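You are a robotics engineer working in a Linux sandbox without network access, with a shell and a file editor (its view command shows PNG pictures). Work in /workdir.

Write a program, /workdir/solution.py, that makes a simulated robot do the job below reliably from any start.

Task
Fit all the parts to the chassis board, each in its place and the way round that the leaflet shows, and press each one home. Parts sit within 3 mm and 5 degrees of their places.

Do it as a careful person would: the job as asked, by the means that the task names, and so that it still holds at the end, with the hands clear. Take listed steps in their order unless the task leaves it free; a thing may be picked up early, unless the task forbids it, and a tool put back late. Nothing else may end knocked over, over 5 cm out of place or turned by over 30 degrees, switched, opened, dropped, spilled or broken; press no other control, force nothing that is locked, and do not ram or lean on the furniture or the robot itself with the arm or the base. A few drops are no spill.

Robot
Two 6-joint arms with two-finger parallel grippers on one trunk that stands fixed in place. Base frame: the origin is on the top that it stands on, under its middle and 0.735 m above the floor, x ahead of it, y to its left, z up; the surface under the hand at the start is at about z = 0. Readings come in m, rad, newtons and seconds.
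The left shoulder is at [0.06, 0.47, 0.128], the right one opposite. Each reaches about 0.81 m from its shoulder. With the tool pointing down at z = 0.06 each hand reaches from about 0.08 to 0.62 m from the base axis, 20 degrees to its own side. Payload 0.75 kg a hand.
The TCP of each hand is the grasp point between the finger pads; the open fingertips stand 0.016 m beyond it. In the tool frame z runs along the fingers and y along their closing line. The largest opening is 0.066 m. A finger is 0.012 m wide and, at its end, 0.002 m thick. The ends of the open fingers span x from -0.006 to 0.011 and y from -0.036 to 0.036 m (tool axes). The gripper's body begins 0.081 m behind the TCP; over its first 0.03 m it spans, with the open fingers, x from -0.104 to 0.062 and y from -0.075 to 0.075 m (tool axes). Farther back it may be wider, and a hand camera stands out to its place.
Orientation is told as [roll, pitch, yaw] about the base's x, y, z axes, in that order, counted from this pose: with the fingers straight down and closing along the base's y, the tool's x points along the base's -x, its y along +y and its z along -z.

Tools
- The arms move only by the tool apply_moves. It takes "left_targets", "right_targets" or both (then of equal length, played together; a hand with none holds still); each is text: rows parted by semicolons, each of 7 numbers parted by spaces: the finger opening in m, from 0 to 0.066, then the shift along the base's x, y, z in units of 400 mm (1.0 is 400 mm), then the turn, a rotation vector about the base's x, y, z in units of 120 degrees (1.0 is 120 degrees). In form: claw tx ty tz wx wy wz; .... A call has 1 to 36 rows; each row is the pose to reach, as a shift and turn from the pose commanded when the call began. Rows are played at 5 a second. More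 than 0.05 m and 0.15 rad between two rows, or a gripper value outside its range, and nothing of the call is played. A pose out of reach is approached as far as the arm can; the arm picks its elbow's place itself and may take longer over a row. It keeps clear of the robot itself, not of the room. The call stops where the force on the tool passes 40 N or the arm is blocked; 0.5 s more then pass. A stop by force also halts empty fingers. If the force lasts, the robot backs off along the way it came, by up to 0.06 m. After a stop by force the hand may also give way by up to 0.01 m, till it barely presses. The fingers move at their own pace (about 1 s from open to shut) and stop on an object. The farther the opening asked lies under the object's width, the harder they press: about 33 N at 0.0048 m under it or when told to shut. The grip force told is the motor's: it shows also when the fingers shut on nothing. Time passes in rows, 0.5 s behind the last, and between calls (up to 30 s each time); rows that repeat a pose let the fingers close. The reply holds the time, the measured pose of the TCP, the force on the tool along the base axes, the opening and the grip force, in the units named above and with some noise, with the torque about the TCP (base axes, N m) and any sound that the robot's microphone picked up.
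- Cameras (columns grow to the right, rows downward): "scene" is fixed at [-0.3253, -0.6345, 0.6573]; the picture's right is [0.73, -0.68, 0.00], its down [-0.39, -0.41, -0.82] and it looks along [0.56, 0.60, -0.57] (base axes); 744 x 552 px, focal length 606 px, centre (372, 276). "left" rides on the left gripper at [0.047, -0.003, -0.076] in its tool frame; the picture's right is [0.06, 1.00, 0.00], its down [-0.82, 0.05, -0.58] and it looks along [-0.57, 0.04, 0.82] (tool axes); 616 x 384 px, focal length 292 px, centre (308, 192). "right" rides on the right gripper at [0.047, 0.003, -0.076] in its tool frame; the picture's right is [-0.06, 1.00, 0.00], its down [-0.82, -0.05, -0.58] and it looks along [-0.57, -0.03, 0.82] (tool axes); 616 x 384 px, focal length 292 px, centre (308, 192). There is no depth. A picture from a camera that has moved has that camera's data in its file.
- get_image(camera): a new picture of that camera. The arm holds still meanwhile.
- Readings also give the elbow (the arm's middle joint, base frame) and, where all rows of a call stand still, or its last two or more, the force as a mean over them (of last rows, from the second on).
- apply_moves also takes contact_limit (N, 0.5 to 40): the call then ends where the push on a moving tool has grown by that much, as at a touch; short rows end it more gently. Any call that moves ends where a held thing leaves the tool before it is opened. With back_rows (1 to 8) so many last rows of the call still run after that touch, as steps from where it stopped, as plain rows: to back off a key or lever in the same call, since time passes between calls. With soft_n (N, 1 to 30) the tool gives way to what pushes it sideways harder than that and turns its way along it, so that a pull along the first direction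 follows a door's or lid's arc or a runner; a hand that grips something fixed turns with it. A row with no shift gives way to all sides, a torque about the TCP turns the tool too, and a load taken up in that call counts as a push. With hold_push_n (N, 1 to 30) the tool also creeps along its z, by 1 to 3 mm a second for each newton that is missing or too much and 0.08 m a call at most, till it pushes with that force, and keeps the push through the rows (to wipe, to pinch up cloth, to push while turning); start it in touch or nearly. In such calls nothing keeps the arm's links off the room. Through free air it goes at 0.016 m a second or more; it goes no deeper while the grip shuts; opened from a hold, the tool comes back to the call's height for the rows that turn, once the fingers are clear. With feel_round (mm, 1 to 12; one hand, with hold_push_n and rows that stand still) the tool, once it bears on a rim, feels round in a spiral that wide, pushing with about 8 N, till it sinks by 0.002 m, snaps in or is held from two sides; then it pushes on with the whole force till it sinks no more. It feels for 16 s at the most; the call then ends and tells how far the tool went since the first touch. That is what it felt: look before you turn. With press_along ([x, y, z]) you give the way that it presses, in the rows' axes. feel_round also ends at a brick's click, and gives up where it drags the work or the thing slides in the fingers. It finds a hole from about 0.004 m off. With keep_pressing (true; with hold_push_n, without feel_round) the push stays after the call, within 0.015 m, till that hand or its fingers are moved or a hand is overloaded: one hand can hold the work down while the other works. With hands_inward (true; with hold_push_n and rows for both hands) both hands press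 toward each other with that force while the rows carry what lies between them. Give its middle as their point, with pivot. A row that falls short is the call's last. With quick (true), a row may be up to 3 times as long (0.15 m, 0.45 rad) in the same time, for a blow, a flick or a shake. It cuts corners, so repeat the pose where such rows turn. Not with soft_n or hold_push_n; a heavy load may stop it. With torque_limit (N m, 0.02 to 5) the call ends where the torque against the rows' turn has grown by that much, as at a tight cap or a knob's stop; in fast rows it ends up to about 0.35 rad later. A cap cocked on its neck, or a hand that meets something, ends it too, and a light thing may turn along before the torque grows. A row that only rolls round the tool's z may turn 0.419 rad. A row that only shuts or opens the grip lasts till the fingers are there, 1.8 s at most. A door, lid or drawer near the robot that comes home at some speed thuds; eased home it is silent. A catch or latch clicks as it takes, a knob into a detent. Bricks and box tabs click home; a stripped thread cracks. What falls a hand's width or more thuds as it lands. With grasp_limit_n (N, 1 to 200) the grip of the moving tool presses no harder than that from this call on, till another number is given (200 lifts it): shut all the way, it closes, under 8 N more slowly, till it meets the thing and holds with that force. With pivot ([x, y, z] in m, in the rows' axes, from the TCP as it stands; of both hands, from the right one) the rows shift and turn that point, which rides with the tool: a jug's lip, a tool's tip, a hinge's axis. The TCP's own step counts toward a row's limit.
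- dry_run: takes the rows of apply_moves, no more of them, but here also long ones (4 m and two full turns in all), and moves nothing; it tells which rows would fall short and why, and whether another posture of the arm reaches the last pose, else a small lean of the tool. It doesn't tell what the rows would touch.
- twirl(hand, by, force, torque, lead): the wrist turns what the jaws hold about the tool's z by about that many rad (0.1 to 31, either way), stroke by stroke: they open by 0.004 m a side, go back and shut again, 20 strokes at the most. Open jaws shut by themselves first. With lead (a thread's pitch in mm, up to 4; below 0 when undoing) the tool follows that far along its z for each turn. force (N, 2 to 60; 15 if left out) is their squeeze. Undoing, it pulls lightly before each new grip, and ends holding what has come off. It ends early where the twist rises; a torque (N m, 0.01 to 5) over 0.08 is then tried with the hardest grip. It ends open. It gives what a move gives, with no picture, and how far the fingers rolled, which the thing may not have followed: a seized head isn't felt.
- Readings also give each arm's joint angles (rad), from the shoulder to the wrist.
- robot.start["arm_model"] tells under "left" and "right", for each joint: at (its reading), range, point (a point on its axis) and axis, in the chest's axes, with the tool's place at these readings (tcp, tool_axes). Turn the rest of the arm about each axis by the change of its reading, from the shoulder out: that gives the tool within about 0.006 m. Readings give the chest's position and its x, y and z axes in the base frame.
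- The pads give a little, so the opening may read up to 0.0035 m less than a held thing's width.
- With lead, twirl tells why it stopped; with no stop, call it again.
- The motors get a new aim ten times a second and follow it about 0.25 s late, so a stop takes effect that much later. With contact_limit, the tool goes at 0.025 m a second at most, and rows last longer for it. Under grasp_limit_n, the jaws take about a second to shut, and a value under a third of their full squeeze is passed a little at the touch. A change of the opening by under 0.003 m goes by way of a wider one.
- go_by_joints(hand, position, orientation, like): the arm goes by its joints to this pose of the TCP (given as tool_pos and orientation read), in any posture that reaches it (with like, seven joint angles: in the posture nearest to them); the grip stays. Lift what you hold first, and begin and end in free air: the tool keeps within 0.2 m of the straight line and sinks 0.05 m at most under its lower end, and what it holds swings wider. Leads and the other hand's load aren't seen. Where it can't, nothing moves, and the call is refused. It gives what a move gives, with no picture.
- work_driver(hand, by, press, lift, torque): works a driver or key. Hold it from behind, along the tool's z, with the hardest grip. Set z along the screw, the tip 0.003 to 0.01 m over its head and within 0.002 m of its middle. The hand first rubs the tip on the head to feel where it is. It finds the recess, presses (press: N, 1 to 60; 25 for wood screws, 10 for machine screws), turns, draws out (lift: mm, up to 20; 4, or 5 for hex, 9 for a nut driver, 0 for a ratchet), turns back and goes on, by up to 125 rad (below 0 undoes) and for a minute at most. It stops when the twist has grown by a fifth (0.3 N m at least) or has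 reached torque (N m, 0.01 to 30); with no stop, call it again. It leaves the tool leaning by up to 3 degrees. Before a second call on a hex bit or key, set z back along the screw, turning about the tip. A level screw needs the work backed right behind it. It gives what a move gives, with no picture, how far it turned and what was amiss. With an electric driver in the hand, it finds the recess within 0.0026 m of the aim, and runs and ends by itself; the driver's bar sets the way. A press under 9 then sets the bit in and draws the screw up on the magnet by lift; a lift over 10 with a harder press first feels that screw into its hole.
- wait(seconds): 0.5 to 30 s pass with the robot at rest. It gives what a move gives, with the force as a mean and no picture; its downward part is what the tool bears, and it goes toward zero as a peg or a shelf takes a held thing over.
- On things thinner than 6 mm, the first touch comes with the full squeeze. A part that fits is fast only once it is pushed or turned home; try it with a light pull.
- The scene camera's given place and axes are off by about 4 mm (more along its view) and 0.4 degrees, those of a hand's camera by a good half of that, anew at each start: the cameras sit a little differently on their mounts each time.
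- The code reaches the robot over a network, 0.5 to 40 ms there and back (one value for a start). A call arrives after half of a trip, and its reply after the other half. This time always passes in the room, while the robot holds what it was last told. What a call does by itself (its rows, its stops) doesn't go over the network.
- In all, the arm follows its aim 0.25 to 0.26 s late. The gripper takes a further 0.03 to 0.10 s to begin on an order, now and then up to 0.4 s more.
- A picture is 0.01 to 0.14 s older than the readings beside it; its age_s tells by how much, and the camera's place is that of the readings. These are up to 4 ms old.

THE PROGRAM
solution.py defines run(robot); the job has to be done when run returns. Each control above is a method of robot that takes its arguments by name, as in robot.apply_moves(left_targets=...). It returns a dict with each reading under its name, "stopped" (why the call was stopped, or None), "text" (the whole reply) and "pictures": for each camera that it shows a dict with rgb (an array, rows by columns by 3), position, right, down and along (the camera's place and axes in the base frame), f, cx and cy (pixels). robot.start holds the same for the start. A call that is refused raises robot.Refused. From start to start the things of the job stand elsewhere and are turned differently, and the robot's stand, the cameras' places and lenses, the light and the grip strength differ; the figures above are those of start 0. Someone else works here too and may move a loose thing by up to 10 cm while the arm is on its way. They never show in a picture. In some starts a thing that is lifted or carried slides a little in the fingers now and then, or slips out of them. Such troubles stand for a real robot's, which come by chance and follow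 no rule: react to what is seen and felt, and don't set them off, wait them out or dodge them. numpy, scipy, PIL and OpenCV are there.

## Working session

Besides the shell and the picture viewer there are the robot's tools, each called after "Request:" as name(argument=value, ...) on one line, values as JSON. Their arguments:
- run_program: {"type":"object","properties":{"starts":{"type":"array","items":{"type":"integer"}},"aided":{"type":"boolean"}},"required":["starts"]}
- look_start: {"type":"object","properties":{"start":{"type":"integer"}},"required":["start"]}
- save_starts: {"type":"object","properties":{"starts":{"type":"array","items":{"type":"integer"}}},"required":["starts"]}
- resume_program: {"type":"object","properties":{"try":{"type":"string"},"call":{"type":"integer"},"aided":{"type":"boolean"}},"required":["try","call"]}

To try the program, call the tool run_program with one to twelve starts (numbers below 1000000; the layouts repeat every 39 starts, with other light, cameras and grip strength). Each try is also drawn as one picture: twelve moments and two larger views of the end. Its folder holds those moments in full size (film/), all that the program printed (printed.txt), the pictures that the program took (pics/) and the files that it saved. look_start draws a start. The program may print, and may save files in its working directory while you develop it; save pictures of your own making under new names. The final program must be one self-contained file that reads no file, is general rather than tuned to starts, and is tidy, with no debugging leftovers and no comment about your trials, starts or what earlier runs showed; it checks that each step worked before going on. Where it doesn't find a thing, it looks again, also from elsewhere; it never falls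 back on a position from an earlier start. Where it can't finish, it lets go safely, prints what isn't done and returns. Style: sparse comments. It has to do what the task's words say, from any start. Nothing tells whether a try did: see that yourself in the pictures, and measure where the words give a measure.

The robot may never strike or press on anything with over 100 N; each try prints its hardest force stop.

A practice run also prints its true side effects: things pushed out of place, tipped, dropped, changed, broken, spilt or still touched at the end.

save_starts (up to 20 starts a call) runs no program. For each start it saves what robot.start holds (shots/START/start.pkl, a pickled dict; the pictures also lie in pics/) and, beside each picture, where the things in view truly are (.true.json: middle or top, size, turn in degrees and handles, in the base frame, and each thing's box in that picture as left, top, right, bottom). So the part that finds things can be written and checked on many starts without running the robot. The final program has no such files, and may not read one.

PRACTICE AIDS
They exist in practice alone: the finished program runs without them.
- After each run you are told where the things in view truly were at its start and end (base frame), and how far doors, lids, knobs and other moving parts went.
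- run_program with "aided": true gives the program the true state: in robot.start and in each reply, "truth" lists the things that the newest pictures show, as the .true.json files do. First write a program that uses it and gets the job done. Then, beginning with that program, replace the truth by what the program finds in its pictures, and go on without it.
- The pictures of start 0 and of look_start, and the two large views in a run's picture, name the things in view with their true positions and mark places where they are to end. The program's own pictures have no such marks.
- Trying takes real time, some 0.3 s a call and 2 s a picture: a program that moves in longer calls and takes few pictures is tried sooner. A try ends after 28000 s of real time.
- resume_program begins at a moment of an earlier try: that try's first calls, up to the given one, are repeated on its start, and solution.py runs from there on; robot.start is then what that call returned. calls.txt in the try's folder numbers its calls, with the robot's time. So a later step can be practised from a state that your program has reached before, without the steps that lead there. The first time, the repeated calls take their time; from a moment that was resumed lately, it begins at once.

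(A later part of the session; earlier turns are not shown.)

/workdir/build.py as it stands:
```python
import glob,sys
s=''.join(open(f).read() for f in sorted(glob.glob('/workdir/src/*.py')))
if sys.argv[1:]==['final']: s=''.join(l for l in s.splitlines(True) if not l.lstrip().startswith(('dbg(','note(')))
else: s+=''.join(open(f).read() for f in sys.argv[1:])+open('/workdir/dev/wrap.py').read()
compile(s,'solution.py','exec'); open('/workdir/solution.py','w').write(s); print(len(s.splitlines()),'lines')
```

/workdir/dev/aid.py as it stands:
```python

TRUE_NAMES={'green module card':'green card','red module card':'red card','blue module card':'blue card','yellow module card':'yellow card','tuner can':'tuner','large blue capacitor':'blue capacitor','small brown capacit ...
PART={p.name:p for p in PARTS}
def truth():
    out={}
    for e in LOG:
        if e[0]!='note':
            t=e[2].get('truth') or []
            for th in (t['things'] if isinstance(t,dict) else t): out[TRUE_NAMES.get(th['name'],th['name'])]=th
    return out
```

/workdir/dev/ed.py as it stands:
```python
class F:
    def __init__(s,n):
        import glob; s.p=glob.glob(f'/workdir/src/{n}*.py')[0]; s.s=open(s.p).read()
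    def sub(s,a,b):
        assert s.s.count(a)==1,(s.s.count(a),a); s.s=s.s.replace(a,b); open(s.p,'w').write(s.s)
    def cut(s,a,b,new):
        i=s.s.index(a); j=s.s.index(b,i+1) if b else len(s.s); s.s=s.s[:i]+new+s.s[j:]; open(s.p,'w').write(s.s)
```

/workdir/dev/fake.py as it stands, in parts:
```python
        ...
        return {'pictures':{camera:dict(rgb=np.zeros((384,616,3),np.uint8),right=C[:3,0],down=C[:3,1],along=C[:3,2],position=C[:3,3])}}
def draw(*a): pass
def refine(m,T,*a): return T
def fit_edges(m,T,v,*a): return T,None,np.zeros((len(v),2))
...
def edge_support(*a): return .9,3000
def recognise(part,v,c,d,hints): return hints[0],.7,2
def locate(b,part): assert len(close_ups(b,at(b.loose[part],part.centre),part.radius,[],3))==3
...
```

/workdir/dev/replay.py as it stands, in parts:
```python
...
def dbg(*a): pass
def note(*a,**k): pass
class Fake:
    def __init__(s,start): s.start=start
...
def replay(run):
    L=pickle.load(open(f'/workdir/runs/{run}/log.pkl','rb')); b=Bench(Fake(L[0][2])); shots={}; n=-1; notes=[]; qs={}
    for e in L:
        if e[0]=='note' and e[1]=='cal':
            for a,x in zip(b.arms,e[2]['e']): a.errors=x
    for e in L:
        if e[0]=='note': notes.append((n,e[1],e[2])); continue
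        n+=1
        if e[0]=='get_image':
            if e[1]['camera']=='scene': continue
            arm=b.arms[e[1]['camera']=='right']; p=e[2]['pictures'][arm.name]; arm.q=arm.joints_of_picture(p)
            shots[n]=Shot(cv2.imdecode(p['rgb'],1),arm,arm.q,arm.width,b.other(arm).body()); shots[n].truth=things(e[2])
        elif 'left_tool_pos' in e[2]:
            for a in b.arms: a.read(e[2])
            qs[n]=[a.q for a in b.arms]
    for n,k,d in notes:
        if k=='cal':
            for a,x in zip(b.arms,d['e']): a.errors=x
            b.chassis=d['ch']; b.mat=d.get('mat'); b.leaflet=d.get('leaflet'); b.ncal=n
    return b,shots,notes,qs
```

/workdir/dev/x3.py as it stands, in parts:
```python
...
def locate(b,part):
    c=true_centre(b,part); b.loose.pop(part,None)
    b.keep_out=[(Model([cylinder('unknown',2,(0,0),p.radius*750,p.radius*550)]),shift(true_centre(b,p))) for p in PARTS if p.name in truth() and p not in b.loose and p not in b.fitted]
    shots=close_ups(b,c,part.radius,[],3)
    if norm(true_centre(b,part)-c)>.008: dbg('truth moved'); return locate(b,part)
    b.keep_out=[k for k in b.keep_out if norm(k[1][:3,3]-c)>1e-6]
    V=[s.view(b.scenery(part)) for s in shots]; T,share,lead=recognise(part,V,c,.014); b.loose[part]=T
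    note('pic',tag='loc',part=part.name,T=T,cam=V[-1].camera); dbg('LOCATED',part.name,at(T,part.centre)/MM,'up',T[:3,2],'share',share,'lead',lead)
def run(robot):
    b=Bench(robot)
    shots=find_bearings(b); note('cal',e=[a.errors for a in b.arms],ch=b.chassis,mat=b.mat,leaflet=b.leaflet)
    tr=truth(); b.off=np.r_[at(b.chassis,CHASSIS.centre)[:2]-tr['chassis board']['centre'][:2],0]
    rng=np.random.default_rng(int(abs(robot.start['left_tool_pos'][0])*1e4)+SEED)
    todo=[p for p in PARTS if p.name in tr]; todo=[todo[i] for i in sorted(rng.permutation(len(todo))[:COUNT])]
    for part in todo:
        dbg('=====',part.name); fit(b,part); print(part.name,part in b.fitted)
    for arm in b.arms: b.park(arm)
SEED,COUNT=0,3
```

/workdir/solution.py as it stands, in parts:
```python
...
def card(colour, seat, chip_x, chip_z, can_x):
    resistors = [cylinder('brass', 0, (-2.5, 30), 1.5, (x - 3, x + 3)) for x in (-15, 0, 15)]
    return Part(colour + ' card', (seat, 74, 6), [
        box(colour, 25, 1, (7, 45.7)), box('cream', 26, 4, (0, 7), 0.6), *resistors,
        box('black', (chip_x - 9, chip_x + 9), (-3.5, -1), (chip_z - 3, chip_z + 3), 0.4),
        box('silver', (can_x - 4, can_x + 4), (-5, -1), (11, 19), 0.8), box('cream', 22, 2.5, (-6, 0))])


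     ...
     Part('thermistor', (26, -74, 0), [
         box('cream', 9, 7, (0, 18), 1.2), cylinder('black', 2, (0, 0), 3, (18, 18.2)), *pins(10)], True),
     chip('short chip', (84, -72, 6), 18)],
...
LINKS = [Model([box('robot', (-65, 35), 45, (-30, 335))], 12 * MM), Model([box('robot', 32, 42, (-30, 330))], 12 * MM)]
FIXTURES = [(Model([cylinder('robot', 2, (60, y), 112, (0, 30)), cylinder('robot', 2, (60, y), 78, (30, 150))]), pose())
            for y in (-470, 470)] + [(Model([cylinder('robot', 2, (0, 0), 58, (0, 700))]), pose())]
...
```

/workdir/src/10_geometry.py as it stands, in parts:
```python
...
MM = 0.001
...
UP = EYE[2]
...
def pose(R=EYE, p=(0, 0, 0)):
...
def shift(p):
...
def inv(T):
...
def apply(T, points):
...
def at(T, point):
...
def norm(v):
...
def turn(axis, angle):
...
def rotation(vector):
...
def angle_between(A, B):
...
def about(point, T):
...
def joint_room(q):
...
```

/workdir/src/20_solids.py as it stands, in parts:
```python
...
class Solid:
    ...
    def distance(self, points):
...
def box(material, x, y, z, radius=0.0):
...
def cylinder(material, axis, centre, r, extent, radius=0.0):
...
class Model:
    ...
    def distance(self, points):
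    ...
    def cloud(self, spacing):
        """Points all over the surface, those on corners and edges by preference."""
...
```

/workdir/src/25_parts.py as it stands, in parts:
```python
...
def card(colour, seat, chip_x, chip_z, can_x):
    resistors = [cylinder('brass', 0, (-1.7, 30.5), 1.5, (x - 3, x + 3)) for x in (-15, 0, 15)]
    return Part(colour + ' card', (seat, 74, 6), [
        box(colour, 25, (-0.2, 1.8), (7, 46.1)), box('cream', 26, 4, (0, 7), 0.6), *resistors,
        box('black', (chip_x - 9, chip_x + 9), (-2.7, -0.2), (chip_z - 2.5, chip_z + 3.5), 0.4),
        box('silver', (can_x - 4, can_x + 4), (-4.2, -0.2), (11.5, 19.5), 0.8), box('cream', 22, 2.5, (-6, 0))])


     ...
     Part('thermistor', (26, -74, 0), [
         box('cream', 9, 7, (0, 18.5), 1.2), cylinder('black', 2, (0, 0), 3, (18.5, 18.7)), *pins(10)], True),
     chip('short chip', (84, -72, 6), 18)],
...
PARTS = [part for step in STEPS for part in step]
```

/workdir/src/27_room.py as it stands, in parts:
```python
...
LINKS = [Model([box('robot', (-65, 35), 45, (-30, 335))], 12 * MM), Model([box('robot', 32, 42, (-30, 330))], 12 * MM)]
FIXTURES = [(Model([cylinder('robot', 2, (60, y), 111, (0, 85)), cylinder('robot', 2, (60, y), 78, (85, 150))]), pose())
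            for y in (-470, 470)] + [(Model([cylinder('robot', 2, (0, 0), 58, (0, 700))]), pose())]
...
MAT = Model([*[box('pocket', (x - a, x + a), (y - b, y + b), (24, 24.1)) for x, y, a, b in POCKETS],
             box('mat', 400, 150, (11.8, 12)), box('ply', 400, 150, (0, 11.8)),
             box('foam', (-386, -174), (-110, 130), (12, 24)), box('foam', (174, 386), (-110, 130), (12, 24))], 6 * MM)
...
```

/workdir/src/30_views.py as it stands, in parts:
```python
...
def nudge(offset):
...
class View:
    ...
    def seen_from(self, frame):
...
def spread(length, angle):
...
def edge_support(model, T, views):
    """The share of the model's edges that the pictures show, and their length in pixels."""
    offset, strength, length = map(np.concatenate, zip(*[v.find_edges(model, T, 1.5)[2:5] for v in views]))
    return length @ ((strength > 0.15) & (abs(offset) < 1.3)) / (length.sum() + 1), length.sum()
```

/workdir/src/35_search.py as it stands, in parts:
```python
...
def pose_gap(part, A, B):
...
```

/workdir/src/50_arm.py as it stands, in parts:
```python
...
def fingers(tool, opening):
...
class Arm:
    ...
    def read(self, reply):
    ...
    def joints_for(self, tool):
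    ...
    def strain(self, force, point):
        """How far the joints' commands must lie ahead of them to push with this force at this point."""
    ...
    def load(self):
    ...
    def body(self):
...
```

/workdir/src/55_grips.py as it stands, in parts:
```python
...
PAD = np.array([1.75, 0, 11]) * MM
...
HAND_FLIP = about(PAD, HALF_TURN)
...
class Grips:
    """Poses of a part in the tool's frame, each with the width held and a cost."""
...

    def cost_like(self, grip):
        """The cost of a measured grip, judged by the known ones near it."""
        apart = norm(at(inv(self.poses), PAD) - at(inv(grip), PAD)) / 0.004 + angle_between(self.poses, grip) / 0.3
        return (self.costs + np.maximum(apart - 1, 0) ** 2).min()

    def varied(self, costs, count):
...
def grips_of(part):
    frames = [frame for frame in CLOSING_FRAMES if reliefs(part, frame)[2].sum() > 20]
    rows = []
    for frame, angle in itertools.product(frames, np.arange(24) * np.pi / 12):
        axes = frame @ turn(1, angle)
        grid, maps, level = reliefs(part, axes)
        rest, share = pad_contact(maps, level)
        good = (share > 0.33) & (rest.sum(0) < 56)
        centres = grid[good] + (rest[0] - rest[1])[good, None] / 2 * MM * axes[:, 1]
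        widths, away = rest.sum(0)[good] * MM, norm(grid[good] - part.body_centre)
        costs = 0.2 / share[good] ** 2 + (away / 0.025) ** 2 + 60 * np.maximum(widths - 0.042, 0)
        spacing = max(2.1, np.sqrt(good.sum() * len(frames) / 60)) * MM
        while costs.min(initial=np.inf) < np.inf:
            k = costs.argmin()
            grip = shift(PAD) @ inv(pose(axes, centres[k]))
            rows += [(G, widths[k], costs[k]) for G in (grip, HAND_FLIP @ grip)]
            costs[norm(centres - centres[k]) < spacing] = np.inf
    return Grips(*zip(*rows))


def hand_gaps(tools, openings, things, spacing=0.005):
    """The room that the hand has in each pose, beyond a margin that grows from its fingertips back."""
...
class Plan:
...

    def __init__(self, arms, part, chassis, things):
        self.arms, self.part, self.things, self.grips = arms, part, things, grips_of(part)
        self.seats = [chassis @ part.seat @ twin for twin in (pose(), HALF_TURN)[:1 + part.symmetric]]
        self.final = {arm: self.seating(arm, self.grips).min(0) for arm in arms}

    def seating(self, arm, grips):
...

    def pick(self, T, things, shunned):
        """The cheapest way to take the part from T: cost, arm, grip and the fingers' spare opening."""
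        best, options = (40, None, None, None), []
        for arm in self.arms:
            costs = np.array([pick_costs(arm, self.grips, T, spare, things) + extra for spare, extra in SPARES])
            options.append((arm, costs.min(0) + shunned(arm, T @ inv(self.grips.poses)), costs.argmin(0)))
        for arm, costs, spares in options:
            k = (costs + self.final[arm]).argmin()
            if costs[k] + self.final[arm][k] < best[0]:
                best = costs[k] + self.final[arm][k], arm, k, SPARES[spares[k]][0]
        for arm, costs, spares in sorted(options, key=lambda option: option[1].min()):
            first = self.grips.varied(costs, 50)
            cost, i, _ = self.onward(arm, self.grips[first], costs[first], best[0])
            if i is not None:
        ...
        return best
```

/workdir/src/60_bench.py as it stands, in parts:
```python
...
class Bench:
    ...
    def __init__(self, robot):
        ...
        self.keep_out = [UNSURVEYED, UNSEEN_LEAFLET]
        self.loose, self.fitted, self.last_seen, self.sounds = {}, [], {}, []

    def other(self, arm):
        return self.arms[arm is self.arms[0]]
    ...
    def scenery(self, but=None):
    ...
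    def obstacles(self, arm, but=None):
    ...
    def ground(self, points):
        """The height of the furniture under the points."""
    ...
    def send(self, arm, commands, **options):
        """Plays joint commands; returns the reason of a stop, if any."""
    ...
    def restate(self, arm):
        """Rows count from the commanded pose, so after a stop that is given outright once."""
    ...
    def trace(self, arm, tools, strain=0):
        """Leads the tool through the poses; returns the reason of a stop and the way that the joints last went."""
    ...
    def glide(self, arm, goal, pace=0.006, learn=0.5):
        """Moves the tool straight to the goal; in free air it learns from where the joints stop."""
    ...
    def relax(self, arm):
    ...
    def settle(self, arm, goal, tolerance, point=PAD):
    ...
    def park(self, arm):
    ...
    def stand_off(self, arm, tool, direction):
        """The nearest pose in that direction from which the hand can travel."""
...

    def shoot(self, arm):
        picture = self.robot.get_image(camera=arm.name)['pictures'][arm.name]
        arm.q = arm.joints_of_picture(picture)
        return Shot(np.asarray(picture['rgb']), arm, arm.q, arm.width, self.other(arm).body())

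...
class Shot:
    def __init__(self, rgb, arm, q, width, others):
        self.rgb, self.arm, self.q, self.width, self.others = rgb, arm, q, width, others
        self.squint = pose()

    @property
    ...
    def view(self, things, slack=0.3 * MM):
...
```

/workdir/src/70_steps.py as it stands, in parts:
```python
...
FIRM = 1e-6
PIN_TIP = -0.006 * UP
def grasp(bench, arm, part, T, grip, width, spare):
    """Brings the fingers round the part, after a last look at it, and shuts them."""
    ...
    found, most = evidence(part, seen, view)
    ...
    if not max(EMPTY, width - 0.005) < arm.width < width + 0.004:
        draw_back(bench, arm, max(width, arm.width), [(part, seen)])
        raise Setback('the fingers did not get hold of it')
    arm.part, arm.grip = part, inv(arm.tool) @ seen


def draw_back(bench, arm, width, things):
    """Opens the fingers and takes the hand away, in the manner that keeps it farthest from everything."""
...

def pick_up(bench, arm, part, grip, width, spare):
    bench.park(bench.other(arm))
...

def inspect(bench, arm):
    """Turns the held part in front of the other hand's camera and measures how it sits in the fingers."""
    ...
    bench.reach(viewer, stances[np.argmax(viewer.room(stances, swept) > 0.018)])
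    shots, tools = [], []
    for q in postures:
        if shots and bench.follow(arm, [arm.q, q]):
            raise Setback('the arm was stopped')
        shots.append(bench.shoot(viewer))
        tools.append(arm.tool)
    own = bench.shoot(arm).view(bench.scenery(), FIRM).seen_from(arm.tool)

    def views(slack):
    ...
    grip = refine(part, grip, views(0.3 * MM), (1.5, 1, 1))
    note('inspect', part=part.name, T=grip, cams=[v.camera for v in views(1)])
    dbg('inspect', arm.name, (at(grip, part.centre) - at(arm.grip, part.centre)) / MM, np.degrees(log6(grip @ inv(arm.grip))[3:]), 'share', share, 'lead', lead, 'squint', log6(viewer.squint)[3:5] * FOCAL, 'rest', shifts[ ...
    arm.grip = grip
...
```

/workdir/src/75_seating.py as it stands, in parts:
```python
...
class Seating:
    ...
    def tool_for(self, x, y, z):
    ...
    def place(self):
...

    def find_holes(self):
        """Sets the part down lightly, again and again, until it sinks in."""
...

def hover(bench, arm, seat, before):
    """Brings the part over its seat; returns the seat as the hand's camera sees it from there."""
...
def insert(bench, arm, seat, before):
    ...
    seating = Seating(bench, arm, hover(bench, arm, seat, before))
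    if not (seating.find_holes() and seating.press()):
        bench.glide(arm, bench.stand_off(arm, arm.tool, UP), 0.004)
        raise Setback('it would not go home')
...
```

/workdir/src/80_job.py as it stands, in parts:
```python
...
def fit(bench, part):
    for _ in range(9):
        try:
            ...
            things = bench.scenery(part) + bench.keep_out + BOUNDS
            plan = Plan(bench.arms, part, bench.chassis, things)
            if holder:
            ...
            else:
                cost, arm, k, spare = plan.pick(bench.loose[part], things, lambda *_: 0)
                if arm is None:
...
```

```bash
cd /workdir
cat > tmp/e.py <<'E'
exec(open('dev/ed.py').read())
f=F('25')
f.sub("""(-2.5, 30), 1.5""","""(-1.7, 30.5), 1.5""")
f.sub("""box(colour, 25, 1, (7, 45.7))""","""box(colour, 25, (-0.2, 1.8), (7, 46.1))""")
f.sub("""(chip_x - 9, chip_x + 9), (-3.5, -1), (chip_z - 3, chip_z + 3)""","""(chip_x - 9, chip_x + 9), (-2.7, -0.2), (chip_z - 2.5, chip_z + 3.5)""")
f.sub("""(-5, -1), (11, 19)""","""(-4.2, -0.2), (11.5, 19.5)""")
f.sub("""box('cream', 9, 7, (0, 18), 1.2), cylinder('black', 2, (0, 0), 3, (18, 18.2))""","""box('cream', 9, 7, (0, 18.5), 1.2), cylinder('black', 2, (0, 0), 3, (18.5, 18.7))""")
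f=F('27')
f.sub("112, (0, 30)), cylinder('robot', 2, (60, y), 78, (30, 150))","111, (0, 85)), cylinder('robot', 2, (60, y), 78, (85, 150))")
E
python3 tmp/e.py; cat dev/shape2.py; python3 dev/shape2.py card 2>&1 | tail -40
```

```text
# shape2.py names : refit model dims from tmp/ins
exec(open('/workdir/dev/lib.py').read())
G={}; last=None
for f in sorted(glob.glob('/workdir/tmp/ins/*')):
    d=pickle.load(open(f,'rb'))
    if last is None or last['part']!=d['part'] or angle_between(last['T'],d['T'])>.06: G.setdefault(d['part'],[]).append(f)
    last=d
for name,fs in G.items():
    if sys.argv[1:] and not any(a in name for a in sys.argv[1:]): continue
    inst=[]
    for f in fs[-9:]:
        part,T,V,d=load_ins(f); T=recognise(part,V,at(T,part.centre),.012,[T])[0]; T,_,sh=fit_edges(part,T,V,(3,2,1.5,1),spread(.01,.3)); V=[v.nudged(s) for v,s in zip(V,sh)]
        for v in V: del v.tints,v.background
        inst.append((T,V))
    print(name,len(inst)); shapefit(part,inst)
    T,V=inst[-1]; cv2.imwrite('/workdir/tmp/m.png',np.vstack([np.hstack([crop(v.rgb,v.camera,at(T,part.centre),part.radius*2.2,400,[(part,T)]) for v in V[1:]]) for T,V in (inst[0],inst[-1])])[...,::-1])
green card 1
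  green   x[-24.8,24.6]  y[-0.1,2.1]  z[6.9?,45.3?]
  cream   x[-26.0?,26.1?]  y[-4.2,3.9]  z[-0.4,7.3]
  brass   x[-17.9?,-12.1?]  y[-3.0?,-0.0?]  z[28.7?,31.4?]
  brass   x[-2.8?,2.6?]  y[-3.0?,-0.0?]  z[28.8?,31.4?]
  brass   x[12.1?,17.9?]  y[-3.0?,-0.2?]  z[28.7?,31.5?]
  black   x[-21.3?,-2.9?]  y[-2.9?,-0.2?]  z[14.5?,20.8?]
  silver  x[11.3?,19.9?]  y[-4.3?,-0.9?]  z[12.0?,20.0?]
  cream   x[-21.7?,21.6?]  y[-2.8?,2.5?]  z[-6.2,0.4]
red card 1
  red     x[-25.2?,24.9?]  y[-0.1,2.2]  z[7.6,45.7?]
  cream   x[-26.0,26.2?]  y[-4.7,4.0]  z[-0.4,7.7]
  brass   x[-18.2?,-11.9?]  y[-2.9?,0.2?]  z[28.9?,31.6?]
  brass   x[-2.9?,3.1?]  y[-3.0?,-0.3?]  z[28.9?,32.1?]
  brass   x[12.1?,18.3?]  y[-3.0?,-0.3?]  z[29.5?,31.9?]
  black   x[1.0?,19.3?]  y[-3.0?,-0.4?]  z[17.4?,23.9?]
  silver  x[-17.2?,-9.4?]  y[-4.3?,-0.2]  z[12.1?,19.6?]
  cream   x[-21.8?,22.0?]  y[-2.5,2.2?]  z[-6.0,0.3?]
```

```bash
cd /workdir && cat > tmp/e.py <<'E'
exec(open('dev/ed.py').read())
f=F('25')
f.sub("(-0.2, 1.8), (7, 46.1)","(0, 2), (7, 45.7)"); f.sub("(-2.7, -0.2)","(-2.8, 0)"); f.sub("(-4.2, -0.2), (11.5, 19.5)","(-4.2, 0), (11.7, 19.7)"); f.sub("(-1.7, 30.5)","(-1.5, 30.3)")
f=F('55')
f.sub('''    def cost_like(self, grip):
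        """The cost of a measured grip, judged by the known ones near it."""
        apart = norm(at(inv(self.poses), PAD) - at(inv(grip), PAD)) / 0.004 + angle_between(self.poses, grip) / 0.3
        return (self.costs + np.maximum(apart - 1, 0) ** 2).min()
''','''    def apart(self, grip):
        return norm(at(inv(self.poses), PAD) - at(inv(grip), PAD)) / 0.004 + angle_between(self.poses, grip) / 0.3

    def cost_like(self, grip):
        """The cost of a measured grip, judged by the known ones near it."""
        return (self.costs + np.maximum(self.apart(grip) - 1, 0) ** 2).min()

    def shunning(self, failed):
        nearness = [np.exp(-(self.apart(flip @ grip) / 2.5) ** 2) for grip in failed for flip in (pose(), HAND_FLIP)]
        return Grips(self.poses, self.widths, self.costs + 1.5 * sum(nearness))
''')
f.sub('''        costs = 0.2 / share[good] ** 2 + (away / 0.025) ** 2 + 60 * np.maximum(widths - 0.042, 0)
''','''        snags = sum(cv2.dilate(side, np.ones((size, size))) > side + 2 for side in rest for size in (3, 5, 7))[good]
        costs = 0.2 / share[good] ** 2 + (away / 0.025) ** 2 + 60 * np.maximum(widths - 0.042, 0) + 0.25 * snags
''')
f.sub('''    def __init__(self, arms, part, chassis, things):
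        self.arms, self.part, self.things, self.grips = arms, part, things, grips_of(part)
''','''    def __init__(self, arms, part, chassis, things, failed=()):
        self.arms, self.part, self.things, self.grips = arms, part, things, grips_of(part).shunning(failed)
''')
f.sub("def pick(self, T, things, shunned):","def pick(self, T, things):")
f.sub("costs.min(0) + shunned(arm, T @ inv(self.grips.poses)), costs.argmin(0)","costs.min(0), costs.argmin(0)")
f=F('60')
f.sub('''        self.loose, self.fitted, self.last_seen, self.sounds = {}, [], {}, []
''','''        self.loose, self.fitted, self.last_seen, self.sounds = {}, [], {}, []
        self.sureness, self.failed_grips = dict.fromkeys(PARTS, 0), {part: [] for part in PARTS}
''')
f=F('70')
f.cut("    own = bench.shoot(arm).view(bench.scenery(), FIRM)","    note('inspect'",'''    own = bench.shoot(arm).view(bench.scenery(), 0.2 * MM).seen_from(arm.tool)
    views.append(own)

    def favour(grip):
        gaps = [part.distance(apply(inv(grip) @ T, model.cloud(0.002))).min() for model, T in fingers(pose(), arm.width)]
        misfit = np.maximum(abs(np.array(gaps) / MM + 0.5) - 1.5, 0).sum()
        return 0.5 * min(bench.sureness[part], 1) * (pose_gap(part, grip, arm.grip) < 0.7) - 0.2 * min(misfit, 4)

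    grip, share, bench.sureness[part] = recognise(part, views, at(arm.grip, part.centre), 0.012, [arm.grip], favour)
    grip, _, shifts = fit_edges(part, grip, views, (1.5, 1, 1), spread(0.01, 0.3))
    viewer.squint = viewer.squint @ nudge(0.5 * shifts[:-1].mean(0) * (share > 0.35))
''')
f.sub("for v in views(1)])","for v in views])")
f.sub("'lead', lead, 'squint'","'lead', bench.sureness[part], 'squint'")
f.sub("    shots, tools = [], []\n","    views = []\n")
f.sub("        if shots and bench.follow","        if views and bench.follow")
f.sub('''        shots.append(bench.shoot(viewer))
        tools.append(arm.tool)
''','''        views.append(bench.shoot(viewer, viewer.squint).view(bench.scenery(), 0.7 * MM).seen_from(arm.tool))
''')
f.sub('''        draw_back(bench, arm, max(width, arm.width), [(part, seen)])
''','''        bench.failed_grips[part].append(grip)
        draw_back(bench, arm, max(width, arm.width), [(part, seen)])
''')
f=F('60')
f.sub("def shoot(self, arm):","def shoot(self, arm, squint=pose()):")
f.sub("arm.width, self.other(arm).body())","arm.width, self.other(arm).body(), squint)")
f.sub('''    def __init__(self, rgb, arm, q, width, others):
        self.rgb, self.arm, self.q, self.width, self.others = rgb, arm, q, width, others
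        self.squint = pose()
''','''    def __init__(self, rgb, arm, q, width, others, squint):
        self.rgb, self.arm, self.q, self.width, self.others, self.squint = rgb, arm, q, width, others, squint
''')
E
python3 tmp/e.py; sed -i 's/b.other(arm).body()); shots/b.other(arm).body(),pose()); shots/' dev/replay.py; sed -i 's/def recognise(part,v,c,d,hints)/def recognise(part,v,c,d,hints,fav=0)/' dev/fake.py; cat dev/t9.py; python3 dev/cmp.py 012_start35 'peck|press|=====' | cut -c1-900
```

```text
exec(open('/workdir/dev/replay.py').read())
from multiprocessing import Pool
ALL=pickle.load(open('/workdir/tmp/poses.pkl','rb')); R=pickle.load(open('/workdir/tmp/room.pkl','rb'))
if not os.path.exists('/workdir/tmp/chassis.pkl'): pickle.dump({s:load8(s)[0] for s in STARTS},open('/workdir/tmp/chassis.pkl','wb'))
CH=pickle.load(open('/workdir/tmp/chassis.pkl','rb'))
def job(i):
    part=PARTS[i]
    out=part.name[:14].ljust(14); tt=[]
    for s in STARTS[1:]:
        b=Bench(Fake(pickle.load(open(f'/workdir/shots/{s}/start.pkl','rb')))); b.chassis=CH[s]; b.mat=R[s]; b.leaflet=R[s]@shift([0,.163,0]); b.keep_out=[]
        i=PARTS.index(part); b.fitted=PARTS[:i]; b.loose={p:ALL[s][p.name] for p in PARTS[i:] if p.name in ALL[s]}
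        if part not in b.loose: out+=' '*22; continue
        t=time.time(); th=b.scenery(part)+BOUNDS; plan=Plan(b.arms,part,b.chassis,th); c,arm,k,sp=plan.pick(b.loose[part],th,lambda a,T:0); tt.append(time.time()-t); g=plan.grips
        if arm is None: out+=(' NONE(%s %s)'%([int((plan.final[a]<99).sum()) for a in b.arms],[int((pick_costs(a,g,b.loose[part],.006,th)<99).sum()) for a in b.arms])).replace(', ',',').ljust(22); continue
        txt='%s%.0f'%(arm.name[0],np.degrees(np.arccos(-(g.poses[k,:3,:3]@b.loose[part][2,:3])[2])))+('!' if sp<.01 else '')
        for _ in range(4):
            _,i,j=plan.onward(arm,g[[k]],np.zeros(1),min(40,plan.final[arm][k]))
            if i is None: break
            arm=b.other(arm); k=j; txt+='>'
        out+=(' %4.1f %s%s%s%.0f'%(c,txt,arm.name[0],'xyz'[abs(g.poses[k,1,:3]).argmax()],np.degrees(np.arccos(-g.poses[k,2,2].clip(-1,1))))).ljust(22)
    return out+' t%.0f'%max(tt)
if __name__=='__main__':
    print(STARTS[1:])
    for l in Pool(2).imap(job,range(18)): print(l,flush=True)

[60] ===== flyback transformer (-2.5,-1.4|6.5|6) (-1.5,0.4|7.8|5) (-1.0,2.2|7.7|5) (-1.6,0.7|7.6|5) (-1.2,2.8|7.9|8) (0.4,1.6|7.8|9) (-0.1,0.8|7.9|6) (-0.5,0.3|7.6|8) (-0.2,1.8|7.6|11) (-0.3,1.9|7.6|9) (-1.9,-0.8|7.6|8) (-1.7,0.8|7.8|5) (-2.6,0.0|6.6|5) (-0.9,0.8|7.7|5) (-0.7,2.2|7.5|8) (-1.2,1.1|7.6|10) (0.9,3.3|7.8|4) (-0.9,2.2|7.7|6) (0.4,1.2|7.8|9) (-0.0,0.8|7.8|7) (-0.5,1.0|7.7|1) (-1.5,0.8|7.7|2) (-2.7,-1.9|7.8|6) (0.5,1.6|7.6|6) (-1.8,0.4|7.8|8) (-3.2,1.3|7.9|1) (-1.8,0.9|8.0|4) (-0.9,1.3|8.0|3) (-1.6,1.1|7.9|2) (-3.0,2.3|7.9|4) (-2.5,0.9|7.9|2) (-2.1,1.2|7.8|7) (-1.7,1.0|7.9|4) (-1.1,0.8|7.9|6) (-2.8,0.5|8.1|3) (-2.0,1.7|7.9|6) (-2.6,-0.4|5.5|5) (-2.6,-0.4|5.6|1) (-1.6,3.7|8.1|5) (-2.5,3.3|7.8|8) (-2.7,-0.8|6.4|5) (-1.5,2.1|7.9|5) (-2.9,-1.6|6.9|4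) (-1.0,3.9|8.0|7) (-1.5,2.2|8.0|3) (-1.9,-1.8|7.9|6) (-0.5,3.4|7.9|3) (-0.9,-0.9|7.9|6) (0.1,1.8|8.0|7) (-4.1,1.7|7.9|4) (-1.9,0.3|7.4
[569] ===== silver heat sink (-0.7,1.1|3.7|9) (-0.6,1.7|4.3|8) (0.9,0.8|4.8|10) (-2.0,1.5|4.9|1) (-0.6,1.1|3.7|7) (-0.6,1.3|3.8|7) (0.5,1.0|4.2|8) (-0.5,1.6|4.3|5) (-0.2,1.2|4.5|5) (-0.3,0.8|4.0|6) (-0.6,0.1|4.0|9) (-0.5,0.3|3.7|7) (-0.8,0.1|5.1|3) (-1.7,1.0|4.7|7) (-0.8,0.4|4.1|6) (-0.3,0.3|2.6|7) 6(-0.6,0.2|-0.4|11)
[634] ===== gold heat sink (0.7,-1.1|5.3|10) (-1.0,0.7|4.4|9) (-0.2,0.7|5.4|8) (0.1,0.7|5.3|10) (1.0,-1.5|5.0|9) (0.9,-0.7|5.2|10) (1.5,-1.6|5.4|12) (1.4,-0.9|5.0|12) (-0.1,-0.7|5.3|13) (0.7,-0.3|5.3|13) (0.9,-0.9|5.4|12) (1.2,-0.1|5.1|13) (0.6,0.0|5.2|12) (-1.1,0.9|3.1|8) (0.7,-0.2|5.1|9) (3.1,-0.5|5.2|13) (1.0,-1.1|5.3|10) (0.3,-0.2|5.3|12) (-2.3,0.9|6.0|3) (-1.1,0.7|4.9|8) (0.3,0.8|5.2|10) (0.5,0.6|5.3|11) (0.6,0.7|5.2|11) (-0.3,-1.0|5.2|9) (0.8,-0.2|5.2|7) (-0.9,0.1|4.8|10) (1.2,0.1|5.6|11) (-1.3,0.1|3.4|10) (-0.2,0.1|5.5|11) (-1.8,0.3|5.2|9) (-1.1,0.2|4.6|8) (-1.0,0.0|4.4|9) (1.0,-0.2|5.7|10) (1.5,-0.2|5.5|9) (-1.4,0.1|3.7|10) (0.9,0.1|5.5|13) (1.2,-0.3|5.3|12) (1.7,-0.1|5.6|13) (-0.7,-0.1|5.2|5) (-1.3,0.2|5.3|9) (-1.0,0.2|5.2|8) (1.5,-0.5|5.6|8) (1.1,-0.2|5.6|6) (1.6,-2.3|5.6|11) (1.2,1.1|6.0|11) (1.2,0.1|5.5|12) (1.7,-0.4|5.7|13) (-1.0,0.4|3.9|7) (1.1,1.0|5.5|12) (-0.3,0.3|5.6|12)
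```

```bash
cd /workdir && cat > tmp/e.py <<'E'
exec(open('dev/ed.py').read())
f=F('70')
f.cut("def pick_up(","def inspect(",'''def tip_over(bench, arm):
    """Levers pins out of the foam by tipping the part over its lower edge, which holds the foam down."""
    T, base = arm.tool @ arm.grip, arm.part.corners[abs(arm.part.corners[:, 2]) < 0.5 * MM]
    options = []
    for way in turn(2, np.arange(8) * np.pi / 4)[..., 0]:
        edge, pins = (base @ way).max(), (arm.part.corners[arm.part.corners[:, 2] < -MM] @ way).max()
        angles = np.linspace(0, min(0.9, np.arctan2(0.006, edge - pins) + 0.15), 16)
        tools = T @ about(edge * way, pose(rotation(angles[:, None] * np.cross(UP, way)))) @ inv(arm.grip)
        free = hand_gaps(tools, np.full(16, arm.width), bench.obstacles(arm)) > -MM
        free = np.cumprod(free & (joint_room(arm.joints_for(tools)) > 0)) > 0
        options.append((3 * free.mean() + abs(arm.grip[1, :3] @ way) - angles[-1] + abs(way).max(), tools[free]))
    tools = max(options, key=lambda option: option[0])[1]
    dbg('tip over', len(tools), [round(option[0], 1) for option in options])
    if len(tools):
        bench.trace(arm, [tools[0]] * 3 + list(tools), arm.strain(-7 * UP, arm.grip[:3, 3]))


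def pick_up(bench, arm, part, grip, width, spare):
    bench.park(bench.other(arm))
    before = grasp(bench, arm, part, bench.loose[part], grip, width, spare)
    T = bench.loose.pop(part)
    stuck = part.pinned and T[2, 2] > 0.9 and T[2, 3] < bench.ground(T[:3, 3]) + 0.003
    if stuck:
        tip_over(bench, arm)
    bench.glide(arm, bench.stand_off(arm, arm.tool, UP), 0.005)
    if stuck:
        after = bench.shoot(arm).view(bench.scenery() + arm.load())
        dbg('foam', edge_support(MAT, bench.mat, [before]), edge_support(MAT, bench.mat, [after]))


''')
f.sub("    arm.part, arm.grip = part, inv(arm.tool) @ seen\n","    arm.part, arm.grip = part, inv(arm.tool) @ seen\n    return view\n")
f=F('75')
f.cut("    def find_holes(self):","def hover(",'''    def set_down(self, aim):
        self.bench.settle(self.arm, self.tool_for(*aim, 0.0105), 0.8 * MM, at(self.arm.grip, PIN_TIP))
        self.bench.glide(self.arm, self.tool_for(*aim, 0.003), 0.002, 0)
        dbg('peck', self.place / MM, self.arm.force[2])

    def press(self):
        arm = self.arm
        for force in (6, 11, 16, 20):
            if self.snapped or (force > 11 and self.place[2] > 0.0055):
                break
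            goal = shift(-0.003 * UP) @ arm.tool
            self.bench.trace(arm, [goal] * 2, arm.strain(-force * UP, arm.grip[:3, 3]))
            dbg('press', force, self.place / MM, arm.force[2])
        self.bench.relax(arm)
        return self.snapped

    def feel_round(self):
        arm = self.arm
        self.bench.send(arm, [arm.commanded_joints] * 2, hold_push_n=12, feel_round=3, press_along=[0, 0, -1])
        dbg('rub feel', self.place / MM, arm.force[2])
        arm.command, arm.command_known = arm.reading, False
        self.bench.restate(arm)
        dbg('rub restated', self.place / MM, arm.force[2])
        return self.snapped


''')
f.sub('''    if not (seating.find_holes() and seating.press()):
''','''    for way in WAYS[len(bench.fitted) % 2]:
        seating.set_down((0, 0))
        if getattr(seating, way)():
            break
    else:
''')
f=F('80')
f.sub("bench.chassis, things)","bench.chassis, things, bench.failed_grips[part])"); f.sub(", things, lambda *_: 0)",", things)")
f.sub("range(9)","range(7)")
E
python3 tmp/e.py; sed -i 's/,th,lambda a,T:0)/,th)/' dev/t9.py; timeout 550 python3 dev/t9.py
```

```text
(35, 21, 15, 20, 29, 5, 8, 14)
green card      2.9 l2ly0             3.5 l15ly15           3.3 l2ly0             2.9 l2ly0             2.9 l3ly0             2.9 l1ly0             2.9 l1ly0             2.9 l0ly0            t2
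red card        3.0 r15ry15           2.7 r15ry15           2.7 r15ry15           3.3 r30ry30           3.3 r31ry30           5.5 l45ly45           4.3 r45ry45           2.9 r1ry0            t2
blue card       2.1 l30ly30           4.0 r45ry45           1.6 l15ly15           1.8 l16ly15           1.6 l14ly15           1.6 l15ly15           1.6 l15ly15           4.3 l30ly30          t2
yellow card     2.9 r1ry0             2.9 r1ry0             3.9 r30ry30           2.9 r0ry0             3.2 r4ry0             8.0 r45>ly30          3.4 r15ry15           2.9 r2ry0            t3
flyback transf  7.2 l27>rx45          5.4 l0>rx15           5.9 l15>rx15          7.5 l15>ry45          4.3 l32lx60           2.3 l14lx15           8.2 l45>>lx15         2.3 l10lx15          t7
silver heat si  4.3 r8rx60            4.7 r16>ly15          3.3 r7>ly0            3.9 r19>ly0           4.3 r17>ly0           3.3 r10>ly0           7.6 r27!>ly0          4.2 r12rx60          t2
yellow transfo  0.7 r1ry0             0.7 r1ry0             2.5 r61ry30           3.3 r28>ly0           3.3 r13>ly0           3.8 r15>ly30          2.7 r36ry30           3.5 r15>ly15         t1
gold heat sink  4.1 l2>ry0            4.9 l1>rx30           3.8 l45ly45           3.3 l20lx45           6.2 l31>rx0           6.2 l3>>ly0           5.5 l15>rx15          3.6 l15>ry0          t3
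tuner           4.2 l15>rx0           4.3 r60rx60           0.8 l1lx0             2.2 l37lx45           2.4 l45lx45           0.8 l0lx0             6.4 l0>>lx15          4.4 r29rx30          t1
blue capacitor  3.7 r45rx45           4.4 r31>ly30          2.2 r27rx0            4.2 r12>ly30          5.7 l32lx45           4.1 r30>ly0           4.2 r31ry60           1.4 r0ry0            t3
brown capacito  4.9 l15>ry15          4.5 l1>ry15           4.8 l32>ry15          4.8 l19>ry30          4.0 l22lx45           6.4 l48>ry30          9.4 l47>>ly15         4.8 l25>ry0          t3
delay line      2.3 l32lx30           5.6 l15>rx30          3.9 l15>ry15          4.6 l0>rx15           5.1 l3>rx15           5.8 l15>rx30          4.7 l14>ry15          3.8 l31>ry0          t1
long chip       2.6 r4ry0            12.8 r28>>ry0          4.0 r30ry30           2.6 r4ry0             2.7 r7ry0             8.7 l18!ly15          5.3 r16ry15           3.2 r16ry15          t1
mains choke     4.7 r7>ly0            4.7 r7>ly0            5.8 r0>ly30           4.7 r8>ly0            6.2 r15>lx15          4.7 r7>ly0            8.6 r0>lx0            5.5 r7>ly0           t1
fuse carrier    1.2 l0ly0             3.9 l15>ry0           1.5 l15lx15           4.8 l21>ry15          1.2 l1ly0             3.1 l31ly30           1.2 l1ly0             4.0 l28>ry0          t1
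relay                                 3.5 r30>ly15                                                                            3.1 r45rx45           3.3 r31>ly0           0.6 r0ry0            t2
thermistor                            4.1 r28>ly30                                                                                                                        3.2 r1>ly15          t1
short chip      4.4 l27ly30           5.0 l45ly45           5.9 l8!ly0            5.9 l7>rx45           3.4 l5ly0             6.4 l25lx30           2.6 l4ly0            11.8 l20>>ly30        t1
```

```bash
cd /workdir && python3 - <<'E'
s=open('dev/x3.py').read()
s=s.replace("T,share,lead=recognise(part,V,c,.014); b.loose[part]=T","T,share,lead=recognise(part,V,c,.014); b.loose[part]=T; b.sureness[part]=lead")
s=s.replace("todo=[todo[i] for i in sorted(rng.permutation(len(todo))[:COUNT])]","key=[rng.random()-2*(p.pinned and .016<tr[p.name]['foot_top_z'][0]<.019 and tr[p.name].get('tilt',0)<8)+.25*('card' in p.name) for p in todo]; todo=[todo[i] for i in sorted(np.argsort(key)[:COUNT])]")
s=s.replace("SEED,COUNT=0,3","SEED,COUNT=0,6\nWAYS=(('press','press','feel_round'),('feel_round','press','press'))")
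open('dev/x3.py','w').write(s)
s=open('dev/fake.py').read()
s=s.replace("def draw(*a): pass","WAYS=(('press','press','feel_round'),('feel_round','press','press'))\ndef draw(*a): pass")
open('dev/fake.py','w').write(s)
E
V=1 timeout 500 python3 dev/fake.py 14 'blue cap' relay 2>&1 | grep -v settled | cut -c1-150 | tail -40; python3 build.py dev/aid.py dev/x3.py
```

```text
    pick right 1.3820286746324426 pad [ 1.   -0.2  19.05] spare 14.0
    pre [0. 0. 0.] 0.0 share 0.625 8.0
    width 23.599981 for 24.399982
    tip over 16 [np.float64(3.1), np.float64(3.6), np.float64(4.4), np.float64(3.6), np.float64(2.2), np.float64(2.9), np.float64(4.0), np.float64(3.2
    foam (0.9, 3000) (0.9, 3000)
    inspect right [0. 0. 0.] [0. 0. 0.] share 0.7 lead 2 squint [0. 0.] rest [0. 0.]
    held cost [0.452] seat [0.93] pad [ 0.993 -0.198 19.051] up [ 0.  0. -1.] pass None
    hover slid 0.0 0.9 0.9 seat [ 0.  0.  0.  0.  0. -0.] 0.9 3000
    peck [ 0.007 -0.001  3.001] 0
    press 6 [ 3.098 -1.301 -9.56 ] 0
    pick right 0.570258273515537 pad [ 0.   0.  10.6] spare 14.0
    pre [0. 0. 0.] 2.9575586669421963e-06 share 0.625 8.0
    width 15.200001 for 16.0
    tip over 16 [np.float64(1.8), np.float64(3.6), np.float64(4.2), np.float64(2.7), np.float64(2.2), np.float64(3.4), np.float64(4.2), np.float64(3.6
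    foam (0.9, 3000) (0.9, 3000)
    inspect right [0. 0. 0.] [0. 0. 0.] share 0.7 lead 2 squint [0. 0.] rest [0. 0.]
    held cost [0.2] seat [0.37  0.459] pad [-0.013 -0.052 10.599] up [-0.  0. -1.] pass None
    hover slid 0.0 0.9 0.9 seat [ 0.  0.  0.  0.  0. -0.] 0.9 3000
    peck [-0.001 -0.016  3.   ] 0
    rub feel [-0.001 -0.016  3.   ] 0
    rub restated [-0.001 -0.016  3.   ] 0
    peck [-0.002 -0.016  3.   ] 0
    press 6 [ 3.281 -1.368 -7.356] 0
14 blue capa g1 73s/4; relay g1 70s/2 | sim 143 pics 22
1894 lines
```

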